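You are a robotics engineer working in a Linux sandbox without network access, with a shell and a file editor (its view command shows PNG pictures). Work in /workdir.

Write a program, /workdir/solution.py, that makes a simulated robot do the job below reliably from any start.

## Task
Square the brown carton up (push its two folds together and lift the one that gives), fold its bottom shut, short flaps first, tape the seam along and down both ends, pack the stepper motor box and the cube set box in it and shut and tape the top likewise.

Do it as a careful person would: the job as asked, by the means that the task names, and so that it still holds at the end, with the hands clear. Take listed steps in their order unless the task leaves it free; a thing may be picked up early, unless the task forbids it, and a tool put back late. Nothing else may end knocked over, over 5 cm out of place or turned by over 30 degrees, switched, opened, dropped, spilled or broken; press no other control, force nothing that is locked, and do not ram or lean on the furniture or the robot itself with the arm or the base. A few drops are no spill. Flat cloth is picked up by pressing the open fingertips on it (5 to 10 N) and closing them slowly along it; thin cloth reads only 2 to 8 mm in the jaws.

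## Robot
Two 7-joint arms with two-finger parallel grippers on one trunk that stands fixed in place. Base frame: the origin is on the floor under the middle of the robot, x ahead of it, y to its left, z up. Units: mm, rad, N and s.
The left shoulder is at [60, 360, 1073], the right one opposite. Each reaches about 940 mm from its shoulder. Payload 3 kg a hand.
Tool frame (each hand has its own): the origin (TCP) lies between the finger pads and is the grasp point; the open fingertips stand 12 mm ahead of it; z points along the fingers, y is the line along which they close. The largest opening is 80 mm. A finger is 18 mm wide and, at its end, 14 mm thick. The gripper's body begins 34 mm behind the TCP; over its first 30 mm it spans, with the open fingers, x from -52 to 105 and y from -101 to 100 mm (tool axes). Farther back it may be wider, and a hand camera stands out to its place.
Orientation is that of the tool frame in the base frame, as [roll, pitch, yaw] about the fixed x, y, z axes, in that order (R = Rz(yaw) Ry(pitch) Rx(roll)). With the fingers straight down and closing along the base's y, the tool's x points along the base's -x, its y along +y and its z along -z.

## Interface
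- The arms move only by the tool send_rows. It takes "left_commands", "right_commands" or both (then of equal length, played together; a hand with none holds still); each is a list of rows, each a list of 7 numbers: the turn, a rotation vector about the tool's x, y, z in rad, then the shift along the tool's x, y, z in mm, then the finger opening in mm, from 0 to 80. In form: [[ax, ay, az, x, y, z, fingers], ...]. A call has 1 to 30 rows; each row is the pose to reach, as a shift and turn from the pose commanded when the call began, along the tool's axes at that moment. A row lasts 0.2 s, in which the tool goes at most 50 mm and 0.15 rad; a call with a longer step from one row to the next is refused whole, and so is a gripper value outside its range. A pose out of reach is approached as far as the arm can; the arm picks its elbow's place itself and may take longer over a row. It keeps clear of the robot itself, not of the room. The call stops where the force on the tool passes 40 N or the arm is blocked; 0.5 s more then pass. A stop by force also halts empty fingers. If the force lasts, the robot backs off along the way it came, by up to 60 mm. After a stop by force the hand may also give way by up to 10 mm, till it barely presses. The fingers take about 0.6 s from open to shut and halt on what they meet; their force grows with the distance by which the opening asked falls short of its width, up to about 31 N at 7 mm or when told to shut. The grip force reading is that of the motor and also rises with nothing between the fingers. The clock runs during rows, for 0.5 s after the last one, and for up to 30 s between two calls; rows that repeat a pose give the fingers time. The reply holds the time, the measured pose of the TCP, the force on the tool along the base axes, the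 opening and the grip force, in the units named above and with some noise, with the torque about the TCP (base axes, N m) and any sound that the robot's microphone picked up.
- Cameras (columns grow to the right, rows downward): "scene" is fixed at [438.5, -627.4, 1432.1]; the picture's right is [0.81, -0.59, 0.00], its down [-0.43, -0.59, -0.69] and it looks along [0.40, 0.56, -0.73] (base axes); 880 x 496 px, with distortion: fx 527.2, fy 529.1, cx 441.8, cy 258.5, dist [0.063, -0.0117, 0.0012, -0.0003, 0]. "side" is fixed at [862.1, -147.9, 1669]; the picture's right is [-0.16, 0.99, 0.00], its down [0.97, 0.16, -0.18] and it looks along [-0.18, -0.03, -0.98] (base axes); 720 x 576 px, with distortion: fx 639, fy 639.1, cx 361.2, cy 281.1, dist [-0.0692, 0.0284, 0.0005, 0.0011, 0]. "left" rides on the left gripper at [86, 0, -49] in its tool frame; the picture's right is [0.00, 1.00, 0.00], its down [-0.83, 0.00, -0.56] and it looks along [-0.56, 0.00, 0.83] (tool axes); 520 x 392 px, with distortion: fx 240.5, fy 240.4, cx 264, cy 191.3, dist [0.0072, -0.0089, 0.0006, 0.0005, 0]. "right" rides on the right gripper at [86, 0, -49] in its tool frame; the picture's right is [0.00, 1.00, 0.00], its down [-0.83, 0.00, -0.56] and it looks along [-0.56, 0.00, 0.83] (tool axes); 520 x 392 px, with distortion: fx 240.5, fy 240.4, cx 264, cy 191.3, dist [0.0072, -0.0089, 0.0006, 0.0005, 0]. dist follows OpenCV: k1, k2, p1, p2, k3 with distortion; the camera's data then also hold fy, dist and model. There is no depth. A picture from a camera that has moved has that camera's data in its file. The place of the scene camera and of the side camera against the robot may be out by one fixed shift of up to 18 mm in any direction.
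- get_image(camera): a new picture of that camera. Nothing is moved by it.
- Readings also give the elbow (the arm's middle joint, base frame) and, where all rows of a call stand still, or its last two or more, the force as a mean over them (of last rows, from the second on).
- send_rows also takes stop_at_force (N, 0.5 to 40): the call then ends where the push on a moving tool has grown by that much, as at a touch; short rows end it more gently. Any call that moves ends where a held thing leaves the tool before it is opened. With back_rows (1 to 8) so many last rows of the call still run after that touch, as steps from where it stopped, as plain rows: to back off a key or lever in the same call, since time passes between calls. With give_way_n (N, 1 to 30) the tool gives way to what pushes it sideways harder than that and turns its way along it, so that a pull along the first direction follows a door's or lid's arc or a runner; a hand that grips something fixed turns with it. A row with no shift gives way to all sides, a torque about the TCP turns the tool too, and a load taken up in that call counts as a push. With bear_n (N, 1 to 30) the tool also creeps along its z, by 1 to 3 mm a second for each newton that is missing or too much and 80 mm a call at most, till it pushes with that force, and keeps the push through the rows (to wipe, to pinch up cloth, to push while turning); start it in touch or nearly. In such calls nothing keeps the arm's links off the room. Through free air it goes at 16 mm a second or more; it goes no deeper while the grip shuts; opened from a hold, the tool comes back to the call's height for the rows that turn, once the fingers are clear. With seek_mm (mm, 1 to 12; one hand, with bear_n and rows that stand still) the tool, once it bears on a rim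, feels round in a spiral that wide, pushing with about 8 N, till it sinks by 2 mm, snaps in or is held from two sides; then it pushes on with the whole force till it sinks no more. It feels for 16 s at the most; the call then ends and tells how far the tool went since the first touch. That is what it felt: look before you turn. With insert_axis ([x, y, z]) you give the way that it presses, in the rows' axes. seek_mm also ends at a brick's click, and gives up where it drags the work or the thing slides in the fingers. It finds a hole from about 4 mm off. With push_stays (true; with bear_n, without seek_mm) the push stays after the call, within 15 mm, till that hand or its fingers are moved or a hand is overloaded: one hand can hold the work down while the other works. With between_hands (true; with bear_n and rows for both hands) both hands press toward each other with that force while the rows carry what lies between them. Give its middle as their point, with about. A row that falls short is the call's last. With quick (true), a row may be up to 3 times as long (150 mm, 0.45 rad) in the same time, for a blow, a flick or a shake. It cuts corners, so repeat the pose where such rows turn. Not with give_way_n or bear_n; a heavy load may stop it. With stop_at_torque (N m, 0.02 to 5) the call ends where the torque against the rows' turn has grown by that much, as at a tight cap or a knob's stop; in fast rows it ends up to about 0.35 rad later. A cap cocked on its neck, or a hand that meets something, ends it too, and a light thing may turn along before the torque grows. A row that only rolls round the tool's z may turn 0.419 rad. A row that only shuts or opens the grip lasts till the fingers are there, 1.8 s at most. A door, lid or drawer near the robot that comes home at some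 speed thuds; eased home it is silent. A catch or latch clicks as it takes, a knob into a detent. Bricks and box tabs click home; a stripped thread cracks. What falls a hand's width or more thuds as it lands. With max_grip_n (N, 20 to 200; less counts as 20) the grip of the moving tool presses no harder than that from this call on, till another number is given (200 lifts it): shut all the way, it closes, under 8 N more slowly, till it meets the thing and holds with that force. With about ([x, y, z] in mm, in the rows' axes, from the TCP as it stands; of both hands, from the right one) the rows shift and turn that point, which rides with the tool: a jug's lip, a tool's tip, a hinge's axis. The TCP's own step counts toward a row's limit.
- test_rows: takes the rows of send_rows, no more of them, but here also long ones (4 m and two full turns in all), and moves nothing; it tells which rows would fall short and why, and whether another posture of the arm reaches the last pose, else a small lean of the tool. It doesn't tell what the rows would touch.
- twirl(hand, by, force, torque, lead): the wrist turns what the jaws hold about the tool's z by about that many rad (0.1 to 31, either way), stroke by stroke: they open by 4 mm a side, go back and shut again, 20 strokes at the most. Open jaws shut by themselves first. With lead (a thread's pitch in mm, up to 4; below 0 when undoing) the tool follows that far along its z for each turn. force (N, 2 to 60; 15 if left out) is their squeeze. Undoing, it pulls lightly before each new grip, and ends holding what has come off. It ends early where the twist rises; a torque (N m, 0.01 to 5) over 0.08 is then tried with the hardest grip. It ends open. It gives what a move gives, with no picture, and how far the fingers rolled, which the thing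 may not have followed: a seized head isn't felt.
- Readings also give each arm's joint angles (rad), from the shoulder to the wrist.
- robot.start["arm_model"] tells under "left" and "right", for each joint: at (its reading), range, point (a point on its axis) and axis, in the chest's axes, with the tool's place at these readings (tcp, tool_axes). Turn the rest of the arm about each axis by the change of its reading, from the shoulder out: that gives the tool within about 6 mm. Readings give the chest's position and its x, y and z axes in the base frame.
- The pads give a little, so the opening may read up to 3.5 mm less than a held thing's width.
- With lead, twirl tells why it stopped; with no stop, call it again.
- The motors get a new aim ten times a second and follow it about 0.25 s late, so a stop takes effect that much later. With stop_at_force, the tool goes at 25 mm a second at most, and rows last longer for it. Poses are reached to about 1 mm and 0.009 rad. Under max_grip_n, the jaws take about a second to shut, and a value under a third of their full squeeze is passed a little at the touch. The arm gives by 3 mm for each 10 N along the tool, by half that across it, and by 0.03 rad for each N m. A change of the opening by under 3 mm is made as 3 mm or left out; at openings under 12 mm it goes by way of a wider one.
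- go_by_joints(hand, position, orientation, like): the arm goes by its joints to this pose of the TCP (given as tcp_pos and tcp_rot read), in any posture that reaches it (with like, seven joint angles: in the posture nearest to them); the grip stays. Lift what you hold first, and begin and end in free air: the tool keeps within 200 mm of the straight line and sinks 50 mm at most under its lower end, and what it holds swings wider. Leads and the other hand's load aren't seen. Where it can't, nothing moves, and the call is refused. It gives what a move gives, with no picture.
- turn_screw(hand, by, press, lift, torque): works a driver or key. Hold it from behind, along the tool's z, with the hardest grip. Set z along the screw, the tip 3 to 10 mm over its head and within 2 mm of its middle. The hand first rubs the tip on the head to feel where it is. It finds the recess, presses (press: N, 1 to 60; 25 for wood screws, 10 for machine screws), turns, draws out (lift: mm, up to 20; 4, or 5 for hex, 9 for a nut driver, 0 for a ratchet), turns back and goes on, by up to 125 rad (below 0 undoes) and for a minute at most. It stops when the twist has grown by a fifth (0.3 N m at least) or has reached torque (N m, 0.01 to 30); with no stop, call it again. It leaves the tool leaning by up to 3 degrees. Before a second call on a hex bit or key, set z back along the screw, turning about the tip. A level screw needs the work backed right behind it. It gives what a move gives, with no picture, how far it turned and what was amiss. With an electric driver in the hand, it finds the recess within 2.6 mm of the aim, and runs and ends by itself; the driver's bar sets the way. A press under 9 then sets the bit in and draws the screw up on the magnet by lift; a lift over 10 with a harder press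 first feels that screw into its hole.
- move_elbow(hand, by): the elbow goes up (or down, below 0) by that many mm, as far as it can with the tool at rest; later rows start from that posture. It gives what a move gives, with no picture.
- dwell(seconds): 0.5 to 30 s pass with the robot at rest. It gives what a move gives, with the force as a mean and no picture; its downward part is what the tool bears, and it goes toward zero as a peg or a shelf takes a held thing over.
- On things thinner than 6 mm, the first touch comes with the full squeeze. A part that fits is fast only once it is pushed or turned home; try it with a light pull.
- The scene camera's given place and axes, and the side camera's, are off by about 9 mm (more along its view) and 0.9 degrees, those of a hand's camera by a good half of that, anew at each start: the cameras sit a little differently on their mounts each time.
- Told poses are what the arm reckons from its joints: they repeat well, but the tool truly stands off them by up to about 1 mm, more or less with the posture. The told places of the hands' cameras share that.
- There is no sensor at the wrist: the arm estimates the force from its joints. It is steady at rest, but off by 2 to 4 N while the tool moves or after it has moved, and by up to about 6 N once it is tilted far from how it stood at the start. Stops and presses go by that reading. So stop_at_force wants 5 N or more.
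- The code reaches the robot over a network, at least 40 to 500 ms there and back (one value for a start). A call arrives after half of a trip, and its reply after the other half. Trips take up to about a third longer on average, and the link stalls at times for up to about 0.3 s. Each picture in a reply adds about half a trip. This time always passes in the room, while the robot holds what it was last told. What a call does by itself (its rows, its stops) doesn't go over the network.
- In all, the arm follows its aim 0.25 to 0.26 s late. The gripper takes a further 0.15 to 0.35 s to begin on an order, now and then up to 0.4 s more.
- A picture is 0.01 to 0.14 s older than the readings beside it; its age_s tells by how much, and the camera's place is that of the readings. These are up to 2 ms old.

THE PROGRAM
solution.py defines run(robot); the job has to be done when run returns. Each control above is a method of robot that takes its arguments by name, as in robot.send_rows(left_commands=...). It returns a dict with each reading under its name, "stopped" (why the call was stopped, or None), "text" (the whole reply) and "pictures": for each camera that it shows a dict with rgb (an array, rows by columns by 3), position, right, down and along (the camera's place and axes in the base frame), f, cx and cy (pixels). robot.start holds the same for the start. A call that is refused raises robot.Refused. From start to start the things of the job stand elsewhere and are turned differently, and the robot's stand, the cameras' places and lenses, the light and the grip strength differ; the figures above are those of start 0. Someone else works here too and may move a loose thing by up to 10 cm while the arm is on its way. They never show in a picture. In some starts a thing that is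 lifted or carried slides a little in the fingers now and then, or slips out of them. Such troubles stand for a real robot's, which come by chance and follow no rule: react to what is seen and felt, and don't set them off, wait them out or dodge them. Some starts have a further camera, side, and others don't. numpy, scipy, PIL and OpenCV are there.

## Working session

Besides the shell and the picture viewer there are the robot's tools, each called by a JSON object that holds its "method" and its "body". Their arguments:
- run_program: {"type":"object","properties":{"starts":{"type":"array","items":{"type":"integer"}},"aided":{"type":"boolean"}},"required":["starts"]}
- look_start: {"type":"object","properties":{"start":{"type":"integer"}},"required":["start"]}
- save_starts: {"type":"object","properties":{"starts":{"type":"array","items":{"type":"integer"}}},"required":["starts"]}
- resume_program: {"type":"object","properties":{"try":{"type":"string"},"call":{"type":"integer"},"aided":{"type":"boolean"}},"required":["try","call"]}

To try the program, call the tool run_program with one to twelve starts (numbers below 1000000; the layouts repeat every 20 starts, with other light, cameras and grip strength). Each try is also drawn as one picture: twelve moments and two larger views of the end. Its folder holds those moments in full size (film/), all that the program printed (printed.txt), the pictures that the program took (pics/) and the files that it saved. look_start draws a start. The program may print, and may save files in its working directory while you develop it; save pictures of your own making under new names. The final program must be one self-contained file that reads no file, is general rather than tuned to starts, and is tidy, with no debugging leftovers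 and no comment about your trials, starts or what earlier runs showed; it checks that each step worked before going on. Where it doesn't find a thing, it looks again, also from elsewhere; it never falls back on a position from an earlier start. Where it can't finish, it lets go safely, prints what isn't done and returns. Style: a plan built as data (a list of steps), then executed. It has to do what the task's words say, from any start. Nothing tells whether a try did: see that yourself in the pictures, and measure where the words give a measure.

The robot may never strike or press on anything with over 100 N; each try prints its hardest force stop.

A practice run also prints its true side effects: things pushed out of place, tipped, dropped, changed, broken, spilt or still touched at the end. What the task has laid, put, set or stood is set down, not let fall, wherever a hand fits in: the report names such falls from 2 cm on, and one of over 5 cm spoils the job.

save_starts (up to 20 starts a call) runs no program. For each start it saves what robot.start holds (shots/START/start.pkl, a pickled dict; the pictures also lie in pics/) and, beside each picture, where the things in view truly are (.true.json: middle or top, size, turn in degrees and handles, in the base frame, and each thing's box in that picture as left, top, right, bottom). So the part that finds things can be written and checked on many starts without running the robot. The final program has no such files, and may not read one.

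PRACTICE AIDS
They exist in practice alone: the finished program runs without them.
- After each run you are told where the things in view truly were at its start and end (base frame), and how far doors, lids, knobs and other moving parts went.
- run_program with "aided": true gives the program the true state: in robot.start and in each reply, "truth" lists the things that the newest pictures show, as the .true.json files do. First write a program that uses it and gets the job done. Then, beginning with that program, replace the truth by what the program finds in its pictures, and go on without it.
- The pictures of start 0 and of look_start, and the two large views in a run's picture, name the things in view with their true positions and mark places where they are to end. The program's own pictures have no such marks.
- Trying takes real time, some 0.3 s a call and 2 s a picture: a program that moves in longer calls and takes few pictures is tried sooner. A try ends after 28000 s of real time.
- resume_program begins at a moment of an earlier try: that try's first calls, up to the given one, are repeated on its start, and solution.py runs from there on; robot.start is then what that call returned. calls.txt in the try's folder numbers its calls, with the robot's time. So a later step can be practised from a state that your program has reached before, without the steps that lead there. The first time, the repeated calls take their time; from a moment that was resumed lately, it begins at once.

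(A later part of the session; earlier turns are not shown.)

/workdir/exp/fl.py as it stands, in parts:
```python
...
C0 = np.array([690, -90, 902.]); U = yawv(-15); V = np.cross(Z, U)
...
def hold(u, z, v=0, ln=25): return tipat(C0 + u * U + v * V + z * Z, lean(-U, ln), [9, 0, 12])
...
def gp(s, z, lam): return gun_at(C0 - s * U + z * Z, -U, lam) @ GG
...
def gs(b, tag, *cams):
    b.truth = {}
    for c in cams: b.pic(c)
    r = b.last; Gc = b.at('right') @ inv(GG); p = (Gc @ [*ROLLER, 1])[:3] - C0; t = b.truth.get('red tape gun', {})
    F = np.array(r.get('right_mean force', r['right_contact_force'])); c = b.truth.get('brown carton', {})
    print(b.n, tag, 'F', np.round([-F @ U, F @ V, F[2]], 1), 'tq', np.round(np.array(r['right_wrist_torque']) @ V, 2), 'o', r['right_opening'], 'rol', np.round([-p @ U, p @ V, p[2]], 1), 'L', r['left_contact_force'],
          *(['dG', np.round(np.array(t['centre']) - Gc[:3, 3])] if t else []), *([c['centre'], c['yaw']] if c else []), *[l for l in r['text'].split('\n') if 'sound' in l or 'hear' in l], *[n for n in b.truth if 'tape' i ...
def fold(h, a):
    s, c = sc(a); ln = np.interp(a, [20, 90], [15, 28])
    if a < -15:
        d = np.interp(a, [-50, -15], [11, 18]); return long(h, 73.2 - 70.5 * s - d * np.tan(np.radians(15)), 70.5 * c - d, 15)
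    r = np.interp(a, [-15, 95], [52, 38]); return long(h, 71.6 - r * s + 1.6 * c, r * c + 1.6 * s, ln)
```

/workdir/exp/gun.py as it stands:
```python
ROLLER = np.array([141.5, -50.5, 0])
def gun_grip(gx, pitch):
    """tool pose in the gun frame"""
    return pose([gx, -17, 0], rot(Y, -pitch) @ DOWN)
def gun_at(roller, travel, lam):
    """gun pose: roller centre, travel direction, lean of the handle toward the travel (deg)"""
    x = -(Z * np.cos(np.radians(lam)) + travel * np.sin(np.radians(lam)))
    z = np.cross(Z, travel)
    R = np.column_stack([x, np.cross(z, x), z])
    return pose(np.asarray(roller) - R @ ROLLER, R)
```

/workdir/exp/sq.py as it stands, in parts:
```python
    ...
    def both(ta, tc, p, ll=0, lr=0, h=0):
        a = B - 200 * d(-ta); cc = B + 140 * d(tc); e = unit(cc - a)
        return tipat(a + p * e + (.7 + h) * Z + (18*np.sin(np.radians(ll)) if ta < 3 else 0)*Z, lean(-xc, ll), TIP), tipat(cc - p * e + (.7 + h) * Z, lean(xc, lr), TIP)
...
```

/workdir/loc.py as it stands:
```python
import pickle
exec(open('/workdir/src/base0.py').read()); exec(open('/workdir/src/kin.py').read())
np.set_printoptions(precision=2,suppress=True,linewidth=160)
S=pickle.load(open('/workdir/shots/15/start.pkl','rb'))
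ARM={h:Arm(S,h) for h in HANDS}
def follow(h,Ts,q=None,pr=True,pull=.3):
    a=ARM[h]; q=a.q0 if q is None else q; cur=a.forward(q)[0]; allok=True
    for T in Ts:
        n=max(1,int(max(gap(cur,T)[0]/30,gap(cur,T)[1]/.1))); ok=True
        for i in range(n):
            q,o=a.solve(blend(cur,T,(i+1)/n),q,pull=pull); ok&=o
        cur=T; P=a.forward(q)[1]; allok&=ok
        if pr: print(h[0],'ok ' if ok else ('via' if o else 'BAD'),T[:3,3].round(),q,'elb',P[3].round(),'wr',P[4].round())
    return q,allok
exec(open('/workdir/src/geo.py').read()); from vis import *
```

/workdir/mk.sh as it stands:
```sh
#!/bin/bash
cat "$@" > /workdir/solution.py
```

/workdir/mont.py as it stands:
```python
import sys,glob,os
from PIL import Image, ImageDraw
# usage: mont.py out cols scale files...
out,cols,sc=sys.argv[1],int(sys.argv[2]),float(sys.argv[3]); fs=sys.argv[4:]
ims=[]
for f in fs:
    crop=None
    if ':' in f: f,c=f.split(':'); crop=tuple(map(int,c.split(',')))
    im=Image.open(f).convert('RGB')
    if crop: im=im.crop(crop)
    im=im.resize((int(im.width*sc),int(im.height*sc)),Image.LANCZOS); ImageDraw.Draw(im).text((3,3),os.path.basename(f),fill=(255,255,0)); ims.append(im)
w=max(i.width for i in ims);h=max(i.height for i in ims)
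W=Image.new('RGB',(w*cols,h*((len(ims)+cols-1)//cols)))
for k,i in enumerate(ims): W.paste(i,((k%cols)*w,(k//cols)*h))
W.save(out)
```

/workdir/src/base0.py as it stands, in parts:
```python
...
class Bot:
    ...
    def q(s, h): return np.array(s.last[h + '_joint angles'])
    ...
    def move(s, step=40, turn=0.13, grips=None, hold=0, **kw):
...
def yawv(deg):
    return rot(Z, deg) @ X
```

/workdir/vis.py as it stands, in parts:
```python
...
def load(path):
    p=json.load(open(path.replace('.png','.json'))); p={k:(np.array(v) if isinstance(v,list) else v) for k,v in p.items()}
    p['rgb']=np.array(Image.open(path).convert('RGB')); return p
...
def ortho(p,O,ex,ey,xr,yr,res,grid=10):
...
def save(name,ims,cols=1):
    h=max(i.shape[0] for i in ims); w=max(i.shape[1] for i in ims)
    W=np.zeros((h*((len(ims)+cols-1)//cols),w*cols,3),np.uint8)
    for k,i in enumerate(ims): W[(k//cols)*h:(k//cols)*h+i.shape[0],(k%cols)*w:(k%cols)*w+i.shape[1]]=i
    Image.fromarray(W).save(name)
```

{"method": "resume_program", "body": {"try": "017_start15", "call": 54, "aided": true}}

```text
start 15: the program ran to its end; ended at 305 s after 41 calls; force stops 0; side effects: kit carton back bottom is still touched; kit carton front bottom is still touched; kit gun is still touched; picture: runs/018_start15/film.png
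truly, at the start (base frame, mm): brown carton middle [693.0, -51.0, 742.0], turned -97.0 degrees; stepper motor box middle [727.0, 267.0, 765.0], turned -92.0 degrees; brown carton inside top [653.0, -46.0, 813.0], turned -97.0 degrees; cube set box middle [880.0, 78.0, 755.0], turned 52.0 degrees; brown carton back bottom flap middle [595.0, -180.0, 751.0], turned to 0.0 degrees (shut 90.0, open 0.0); brown carton back wall middle [675.0, -190.0, 751.0], turned to 178.0 degrees (shut 90.0, open 0.0); brown carton right wall middle [672.0, -220.0, 744.0], turned to 2.0 degrees (shut 90.0, open 0.0); brown carton back top flap middle [756.0, -200.0, 751.0], turned to 0.0 degrees (shut 90.0, open 0.0); brown carton front bottom flap middle [612.0, -41.0, 742.0], turned to 0.0 degrees (shut 90.0, open 0.0); brown carton right top flap middle [749.0, -229.0, 744.0], turned to -0.0 degrees (shut 90.0, open 0.0); brown carton left bottom flap middle [619.0, -12.0, 748.0], turned to 0.0 degrees (shut 90.0, open 0.0); brown carton left wall middle [696.0, -21.0, 748.0], turned to 2.0 degrees (shut 90.0, open 0.0); brown carton front top flap middle [773.0, -61.0, 742.0], turned to 0.0 degrees (shut 90.0, open 0.0); brown carton left top flap middle [773.0, -31.0, 748.0], turned to 0.0 degrees (shut 90.0, open 0.0)
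truly, at the end (base frame, mm): brown carton middle [721.0, -25.0, 856.0], turned 165.0 degrees; stepper motor box middle [727.0, 267.0, 765.0], turned -92.0 degrees; brown carton inside top [703.0, -95.0, 896.0], turned 165.0 degrees; cube set box middle [880.0, 78.0, 755.0], turned 52.0 degrees; brown carton right bottom flap middle [638.0, -78.0, 894.0], turned to 96.1 degrees (shut 90.0, open 0.0); brown carton right wall middle [604.0, -69.0, 856.0], turned to 89.0 degrees (shut 90.0, open 0.0); red tape gun middle [761.0, -110.0, 1065.0], turned -15.0 degrees; brown carton back bottom flap middle [692.0, -129.0, 902.0], turned to 90.7 degrees (shut 90.0, open 0.0); brown carton front bottom flap middle [712.0, -60.0, 902.0], turned to 90.7 degrees (shut 90.0, open 0.0); brown carton back wall middle [683.0, -164.0, 856.0], turned to 91.0 degrees (shut 90.0, open 0.0); brown carton left bottom flap middle [766.0, -111.0, 894.0], turned to 96.1 degrees (shut 90.0, open 0.0); brown carton right top flap middle [604.0, -68.0, 779.0], turned to 0.0 degrees (shut 90.0, open 0.0); brown carton back top flap middle [683.0, -163.0, 775.0], turned to 0.8 degrees (shut 90.0, open 0.0); brown carton front top flap middle [721.0, -25.0, 775.0], turned to 0.4 degrees (shut 90.0, open 0.0); brown carton left wall middle [801.0, -120.0, 856.0], turned to 89.0 degrees (shut 90.0, open 0.0); brown carton left top flap middle [801.0, -120.0, 779.0], turned to 0.0 degrees (shut 90.0, open 0.0)
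truly, parts that move: brown carton back bottom flap turns from 90 (shut) to 0 (open) degrees: 0 at the start, -58 to 90.7 on the way, 90.7 at the end; brown carton back wall turns from 90 (shut) to 0 (open) degrees: 178 at the start, 90.4 to 178 on the way, 91 at the end; brown carton right wall turns from 90 (shut) to 0 (open) degrees: 2 at the start, 2 to 89.6 on the way, 89 at the end; brown carton back top flap turns from 90 (shut) to 0 (open) degrees: 0 at the start, -1 to 1.3 on the way, 0.8 at the end; brown carton front bottom flap turns from 90 (shut) to 0 (open) degrees: 0 at the start, -58.3 to 90.7 on the way, 90.7 at the end; brown carton right top flap turns from 90 (shut) to 0 (open) degrees: -0 at the start, -0 to -0 on the way, 0 at the end; brown carton left bottom flap turns from 90 (shut) to 0 (open) degrees: 0 at the start, 0 to 158.2 on the way, 96.1 at the end; brown carton left wall turns from 90 (shut) to 0 (open) degrees: 2 at the start, 2 to 89.6 on the way, 89 at the end
56  (0,) [0.8 2.3 -1.6] [-3.0 -3.7 -1.1] [724.0, -25.0, 856.0] y165.0 t90 kb=-1 fb=0 lb=96 lw=88 rb=95 rw=88
58  (95,) [-1.0 -6.2 14.9] [3.0 4.4 21.3] [724.0, -25.0, 856.0] y165.0 t90 kb=90 fb=90 lb=96 lw=88 rb=96 rw=88
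61 [723.0, -26.0, 856.0] y165.0 t90 kb=53 fb=53 lb=96 lw=88 rb=96 rw=88
[703.5 -95.  902. ]
65 [-1.6 0.6 4.7] [0.2 -0.5 0.1] [723.0, -26.0, 856.0] y165.0 t90 kb=78 fb=78 lb=96 lw=88 rb=96 rw=88
67 [-1.3 1.4 8.1] [-3.1 -0.7 1.1] [723.0, -26.0, 856.0] y165.0 t90 kb=90 fb=90 lb=96 lw=88 rb=96 rw=88
74 ready F [ 0.5 -0.  -5.6] tq 0.01 o 21.8 rol [-133.4    0.3  -60.2] L [1.0, 0.6, 7.4] dG [ 1. -1. -1.] [724.0, -26.0, 856.0] 165.0
[-0.586  1.47   1.381  1.216  0.328  0.709  1.356]
75 s-118 F [-2.   3.1 -6. ] tq -0.06 o 21.8 rol [-117.6    0.5  -59.9] L [0.9, 0.6, 7.4]
76 s-114 F [-3.6  2.8 -5.4] tq -0.3 o 21.8 rol [-115.3   -0.   -59.9] L [0.8, 0.5, 7.2]
77 s-110 F [-6.3  4.1 -4.8] tq -0.64 o 21.8 rol [-114.    -0.4  -60.7] L [0.1, 0.7, 7.3]
78 s-106 F [-7.7  3.4 -4.7] tq -0.72 o 22.2 rol [-111.4   -0.9  -59.9] L [-0.7, 1.2, 7.7]
80 z-50 F [-4.7  1.3 -5.9] tq -0.44 o 22.2 rol [-111.4   -1.1  -50.3] L [-0.7, 1.2, 7.6] dG [ 1. -0. -1.] [723.0, -26.0, 856.0] 165.0
82 z-30 F [-3.5  3.5 -5.3] tq -0.42 o 22.2 rol [-111.5   -0.8  -30.6] L [-1.0, 1.4, 7.6] dG [ 1.  0. -1.] [723.0, -25.0, 856.0] 165.0 heard: rip
84 z-6 F [-3.   4.5 -6. ] tq -0.48 o 22.2 rol [-111.5   -0.8   -6.3] L [-1.2, 1.6, 7.7] dG [ 1.  0. -1.] [723.0, -25.0, 856.0] 165.0
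88 corner F [-5.7  3.7  1. ] tq -0.83 o 23.0 rol [-91.7  -1.1  11.4] L [-1.1, 1.0, 7.5] dG [ 4. -0. -0.] [723.0, -25.0, 856.0] 165.0 heard: rip
90 top F [-8.2  0.9 -0.4] tq -1.1 o 28.1 rol [-48.7  -0.5  10.7] L [-1.7, 1.4, 7.5] dG [14. -4.  3.] [722.0, -25.0, 856.0] 165.0
95 top F [-4.6  2.5 11.1] tq -0.8 o 30.0 rol [ 4.3  0.5 15.4] L [-1.3, 1.2, 6.8] dG [17. -4.  5.] [721.0, -25.0, 856.0] 165.0 heard: rip
```

```bash
cd /workdir
R=runs/018_start15; ls $R $R/pics/*.png | xargs -n1 basename | tr '\n' ' '; S=$(ls $R/pics/*scene.png | tail -5); python mont.py tmp/m.png 4 1.6 $(for f in $S; do echo $f:250,20,550,300; done) $(ls $R/pics/*left.png | tail -2 | sed 's/$/:110,100,410,392/') $(ls $R/pics/*side.png | tail -1):250,200,550,480
```

```text
072_scene.png 075_scene.png 077_scene.png 081_scene.png 082_side.png 085_scene.png 087_scene.png 093_scene.png 094_right.png 100_scene.png 102_scene.png 104_scene.png 106_scene.png 107_left.png 108_right.png 110_scene.png 112_scene.png 113_left.png 114_right.png 115_side.png 018_start15: calls.txt film film.png pics printed.txt solution.py 
```

View /workdir/tmp/m.png

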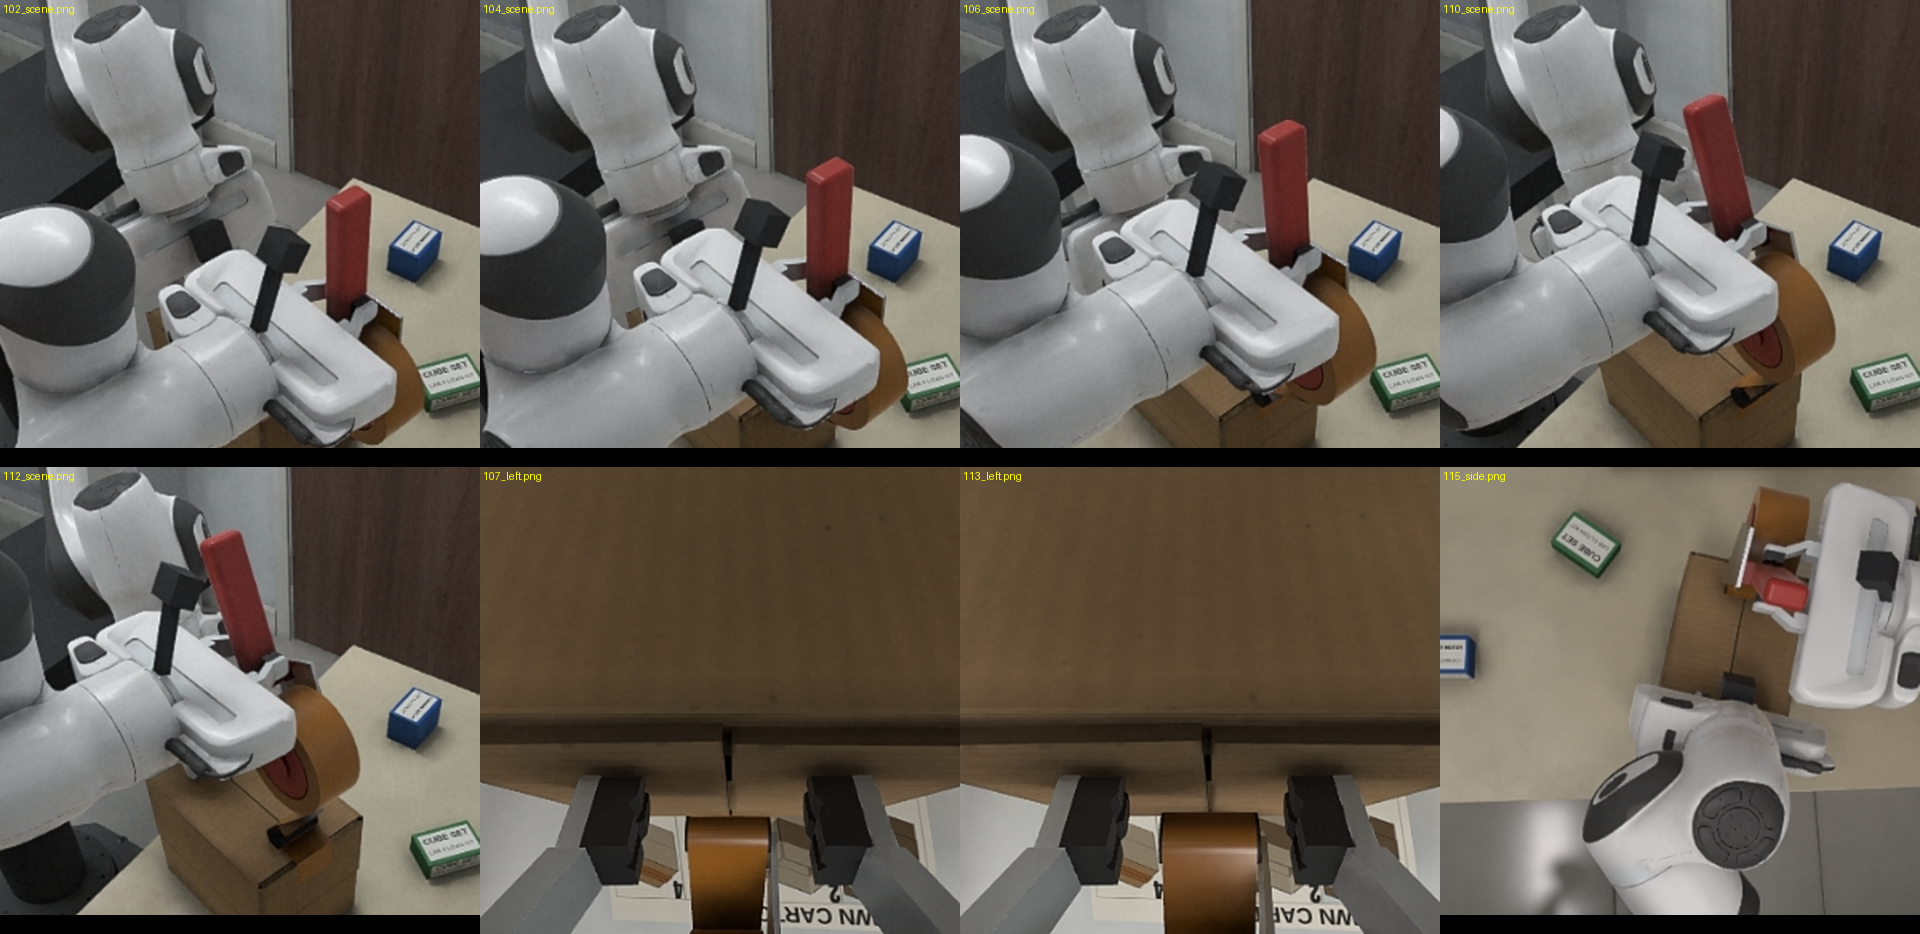

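```bash
cd /workdir; cat > tmp/v.py <<'E'
exec(open('loc.py').read())
U=yawv(-15);V=np.cross(Z,U);C=np.array([702,-94.5,902.])
p=load('runs/018_start15/pics/112_scene.png'); q=load('runs/018_start15/pics/114_right.png'); r=load('runs/018_start15/pics/094_right.png')
a=ortho(p,C+103*U,V,Z,(-100,100),(-120,60),.4,grid=0); b=ortho(p,C+2*Z,V,-U,(-100,100),(-130,50),.4,grid=0)
save('tmp/m.png',[a,b,cv2.resize(q['rgb'],None,fx=1.15,fy=1.15)],3)
E
python tmp/v.py
```

```text
(no output)
```

View /workdir/tmp/m.png

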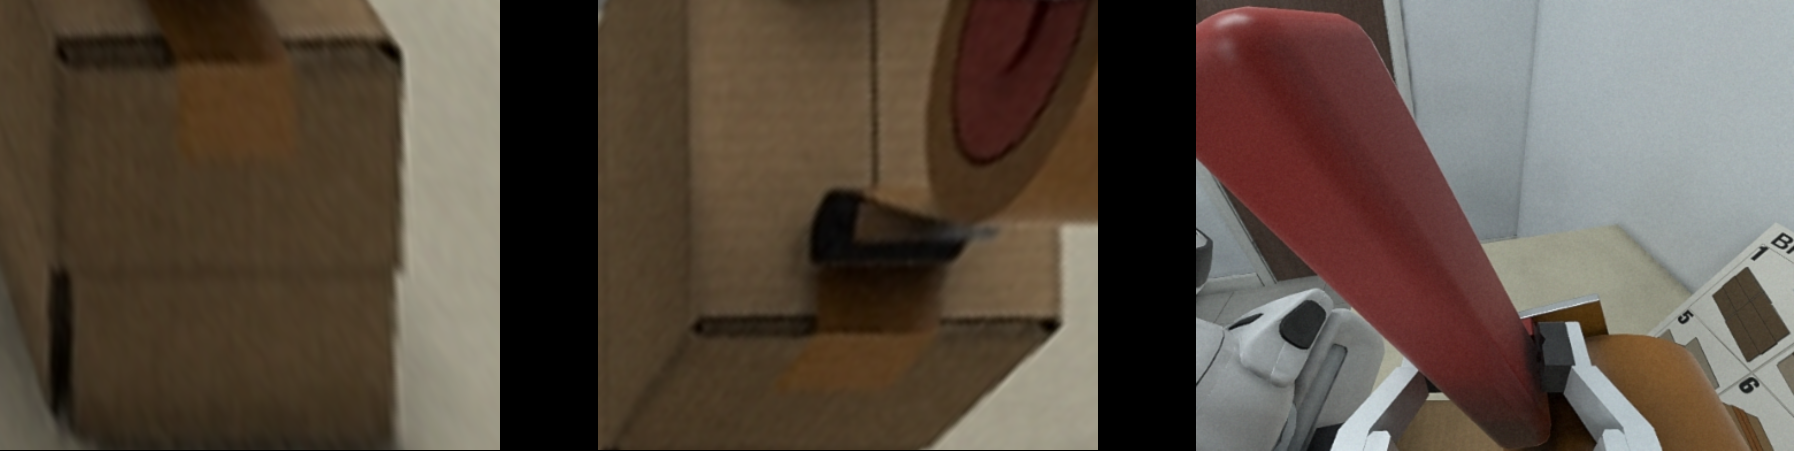

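```bash
cd /workdir; cat > exp/e18.py <<'E'
N0=84
def run(robot):
    try: go(robot)
    except SystemExit: pass
def go(robot):
    b = Bot(robot); b.grip={'left':40,'right':0}; C0[:2]=703.5,-95
    b.cmd['left']=hold(-75,-3)
    def m(*ks,cams=(),step=4):
        b.move(right=[gp(*k) for k in ks],step=step,hold=3); gs(b,str(ks[-1]),*cams); return b.last['right_opening']<22.6
    m((-114,2,0)); m((-114,17,0),cams=('scene',))
    for s in (-106,-100,-94,-88,-80,-70):
        if not m((s,17,0)): break
    m((s-3,17,0),cams=('scene','left'))
    m((s-3,17,30),step=10); m((s-3,17,60),step=10,cams=('scene',))
    for s in (-65,-55,-45,-30):
        if not m((s,17,60)): break
    gs(b,'free','scene','left')
    for z in (14,12,10): m((s,z,60))
    for s in (s+10,s+20): m((s,11,60))
    gs(b,'pressed','scene','left','right')
E
./mk.sh src/base0.py exp/sq.py exp/gun.py exp/fl.py exp/e18.py
```

```text
(no output)
```

{"method": "resume_program", "body": {"try": "018_start15", "call": 84, "aided": true}}

```text
start 15: the program ran to its end; ended at 315 s after 14 calls; force stops 1, the hardest at 42 N; side effects: kit carton back bottom is still touched; kit carton front bottom is still touched; kit gun is still touched; picture: runs/019_start15/film.png
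truly, at the start (base frame, mm): brown carton middle [693.0, -51.0, 742.0], turned -97.0 degrees; stepper motor box middle [727.0, 267.0, 765.0], turned -92.0 degrees; brown carton inside top [653.0, -46.0, 813.0], turned -97.0 degrees; cube set box middle [880.0, 78.0, 755.0], turned 52.0 degrees; brown carton back bottom flap middle [595.0, -180.0, 751.0], turned to 0.0 degrees (shut 90.0, open 0.0); brown carton back wall middle [675.0, -190.0, 751.0], turned to 178.0 degrees (shut 90.0, open 0.0); brown carton right wall middle [672.0, -220.0, 744.0], turned to 2.0 degrees (shut 90.0, open 0.0); brown carton back top flap middle [756.0, -200.0, 751.0], turned to 0.0 degrees (shut 90.0, open 0.0); brown carton front bottom flap middle [612.0, -41.0, 742.0], turned to 0.0 degrees (shut 90.0, open 0.0); brown carton right top flap middle [749.0, -229.0, 744.0], turned to -0.0 degrees (shut 90.0, open 0.0); brown carton left bottom flap middle [619.0, -12.0, 748.0], turned to 0.0 degrees (shut 90.0, open 0.0); brown carton left wall middle [696.0, -21.0, 748.0], turned to 2.0 degrees (shut 90.0, open 0.0); brown carton front top flap middle [773.0, -61.0, 742.0], turned to 0.0 degrees (shut 90.0, open 0.0); brown carton left top flap middle [773.0, -31.0, 748.0], turned to 0.0 degrees (shut 90.0, open 0.0)
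truly, at the end (base frame, mm): brown carton middle [722.0, -26.0, 857.0], turned 165.0 degrees; stepper motor box middle [727.0, 267.0, 765.0], turned -92.0 degrees; brown carton inside top [703.0, -95.0, 896.0], turned 165.0 degrees; cube set box middle [880.0, 78.0, 755.0], turned 52.0 degrees; brown carton right bottom flap middle [637.0, -79.0, 894.0], turned to 96.4 degrees (shut 90.0, open 0.0); brown carton right wall middle [603.0, -69.0, 856.0], turned to 88.5 degrees (shut 90.0, open 0.0); red tape gun middle [714.0, -103.0, 1057.0], turned -15.0 degrees; brown carton back bottom flap middle [691.0, -130.0, 903.0], turned to 89.2 degrees (shut 90.0, open 0.0); brown carton front bottom flap middle [713.0, -61.0, 904.0], turned to 88.2 degrees (shut 90.0, open 0.0); brown carton back wall middle [682.0, -164.0, 857.0], turned to 91.5 degrees (shut 90.0, open 0.0); brown carton left bottom flap middle [766.0, -111.0, 895.0], turned to 96.1 degrees (shut 90.0, open 0.0); brown carton right top flap middle [604.0, -69.0, 779.0], turned to 0.0 degrees (shut 90.0, open 0.0); brown carton back top flap middle [682.0, -163.0, 776.0], turned to 1.1 degrees (shut 90.0, open 0.0); brown carton left wall middle [800.0, -121.0, 857.0], turned to 88.5 degrees (shut 90.0, open 0.0); brown carton left top flap middle [800.0, -122.0, 780.0], turned to 0.0 degrees (shut 90.0, open 0.0)
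truly, parts that move: brown carton back bottom flap turns from 90 (shut) to 0 (open) degrees: 0 at the start, -32.7 to 90.7 on the way, 89.2 at the end; brown carton back wall turns from 90 (shut) to 0 (open) degrees: 178 at the start, 90.6 to 178 on the way, 91.5 at the end; brown carton right wall turns from 90 (shut) to 0 (open) degrees: 2 at the start, 2 to 89.4 on the way, 88.5 at the end; brown carton back top flap turns from 90 (shut) to 0 (open) degrees: 0 at the start, -0.5 to 1.1 on the way, 1.1 at the end; brown carton front bottom flap turns from 90 (shut) to 0 (open) degrees: 0 at the start, -32.9 to 90.7 on the way, 88.2 at the end; brown carton right top flap turns from 90 (shut) to 0 (open) degrees: -0 at the start, -0 to -0 on the way, 0 at the end; brown carton left bottom flap turns from 90 (shut) to 0 (open) degrees: 0 at the start, 0 to 96.2 on the way, 96.1 at the end; brown carton left wall turns from 90 (shut) to 0 (open) degrees: 2 at the start, 2 to 89.4 on the way, 88.5 at the end
85 (-114, 2, 0) F [-2.6  4.  -4.8] tq -0.11 o 22.2 rol [-111.7    1.4    2.2] L [-0.7, 0.8, 7.4]
87 (-114, 17, 0) F [ 0.2  5.  -6. ] tq 0.06 o 21.8 rol [-109.7    1.2   17.4] L [-0.6, 1.1, 7.4] dG [ 0.  0. -1.] [723.0, -25.0, 856.0] 165.0
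88 (-106, 17, 0) F [-0.1  3.1 -4.6] tq 0.1 o 21.8 rol [-102.1    0.9   17.4] L [-0.6, 1.0, 7.4]
89 (-100, 17, 0) F [-1.2  2.8 -5. ] tq 0.1 o 21.8 rol [-96.1   0.8  17.3] L [-0.7, 1.1, 7.3]
90 (-94, 17, 0) F [-0.8  2.9 -5.3] tq 0.05 o 21.8 rol [-90.3   0.8  18. ] L [-0.4, 0.9, 7.4]
91 (-88, 17, 0) F [-1.4  3.6 -5.4] tq 0.05 o 21.8 rol [-84.4   1.4  17.8] L [-0.5, 1.0, 7.3]
92 (-80, 17, 0) F [-2.   4.9 -5.6] tq 0.03 o 21.8 rol [-75.7   1.2  17.7] L [-0.8, 0.9, 7.6]
93 (-70, 17, 0) F [-0.5  3.3 -5.1] tq 0.11 o 21.8 rol [-65.8   0.7  18.1] L [-0.5, 1.1, 7.5]
96 (-73, 17, 0) F [ 0.8  4.2 -3.2] tq 0.1 o 21.8 rol [-68.5   0.9  17.9] L [-0.6, 1.2, 7.5] dG [ 0.  1. -2.] [723.0, -25.0, 856.0] 165.0
97 (-73, 17, 30) F [-1.6  3.4 -5.3] tq 0.2 o 21.8 rol [-69.4   0.2  18.8] L [-0.3, 0.6, 7.3] heard: snap, rip
stopped: stopped in row 8 (right hand): the force on the tool passed its limit at 42 N (the reading
```

```bash
cd /workdir; ls; ls exp src runs; cat runs/019_start15/printed.txt; ls runs/019_start15/pics
```

```text
dry.py
exp
loc.py
mk.sh
mont.py
pics
runs
shots
solution.py
src
start0
tmp
vis.py
exp:
e1.py
e10.py
e11.py
e12.py
e13.py
e14.py
e15.py
e16.py
e17.py
e18.py
e2.py
e3.py
e4.py
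e5.py
e6.py
e7.py
e8.py
e9.py
fl.py
gun.py
sq.py
up.py

runs:
002_start4
003_start15
004_start15
005_start15
006_start15
007_start15
008_start15
009_start15
010_start15
011_start15
012_start15
013_start15
014_start15
015_start15
016_start15
017_start15
018_start15
019_start15

src:
base0.py
geo.py
kin.py
85 (-114, 2, 0) F [-2.6  4.  -4.8] tq -0.11 o 22.2 rol [-111.7    1.4    2.2] L [-0.7, 0.8, 7.4]
87 (-114, 17, 0) F [ 0.2  5.  -6. ] tq 0.06 o 21.8 rol [-109.7    1.2   17.4] L [-0.6, 1.1, 7.4] dG [ 0.  0. -1.] [723.0, -25.0, 856.0] 165.0
88 (-106, 17, 0) F [-0.1  3.1 -4.6] tq 0.1 o 21.8 rol [-102.1    0.9   17.4] L [-0.6, 1.0, 7.4]
89 (-100, 17, 0) F [-1.2  2.8 -5. ] tq 0.1 o 21.8 rol [-96.1   0.8  17.3] L [-0.7, 1.1, 7.3]
90 (-94, 17, 0) F [-0.8  2.9 -5.3] tq 0.05 o 21.8 rol [-90.3   0.8  18. ] L [-0.4, 0.9, 7.4]
91 (-88, 17, 0) F [-1.4  3.6 -5.4] tq 0.05 o 21.8 rol [-84.4   1.4  17.8] L [-0.5, 1.0, 7.3]
92 (-80, 17, 0) F [-2.   4.9 -5.6] tq 0.03 o 21.8 rol [-75.7   1.2  17.7] L [-0.8, 0.9, 7.6]
93 (-70, 17, 0) F [-0.5  3.3 -5.1] tq 0.11 o 21.8 rol [-65.8   0.7  18.1] L [-0.5, 1.1, 7.5]
96 (-73, 17, 0) F [ 0.8  4.2 -3.2] tq 0.1 o 21.8 rol [-68.5   0.9  17.9] L [-0.6, 1.2, 7.5] dG [ 0.  1. -2.] [723.0, -25.0, 856.0] 165.0
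97 (-73, 17, 30) F [-1.6  3.4 -5.3] tq 0.2 o 21.8 rol [-69.4   0.2  18.8] L [-0.3, 0.6, 7.3] heard: snap, rip
stopped: stopped in row 8 (right hand): the force on the tool passed its limit at 42 N (the reading
107_scene.json
107_scene.png
110_scene.json
110_scene.png
118_scene.json
118_scene.png
119_left.json
119_left.png
```

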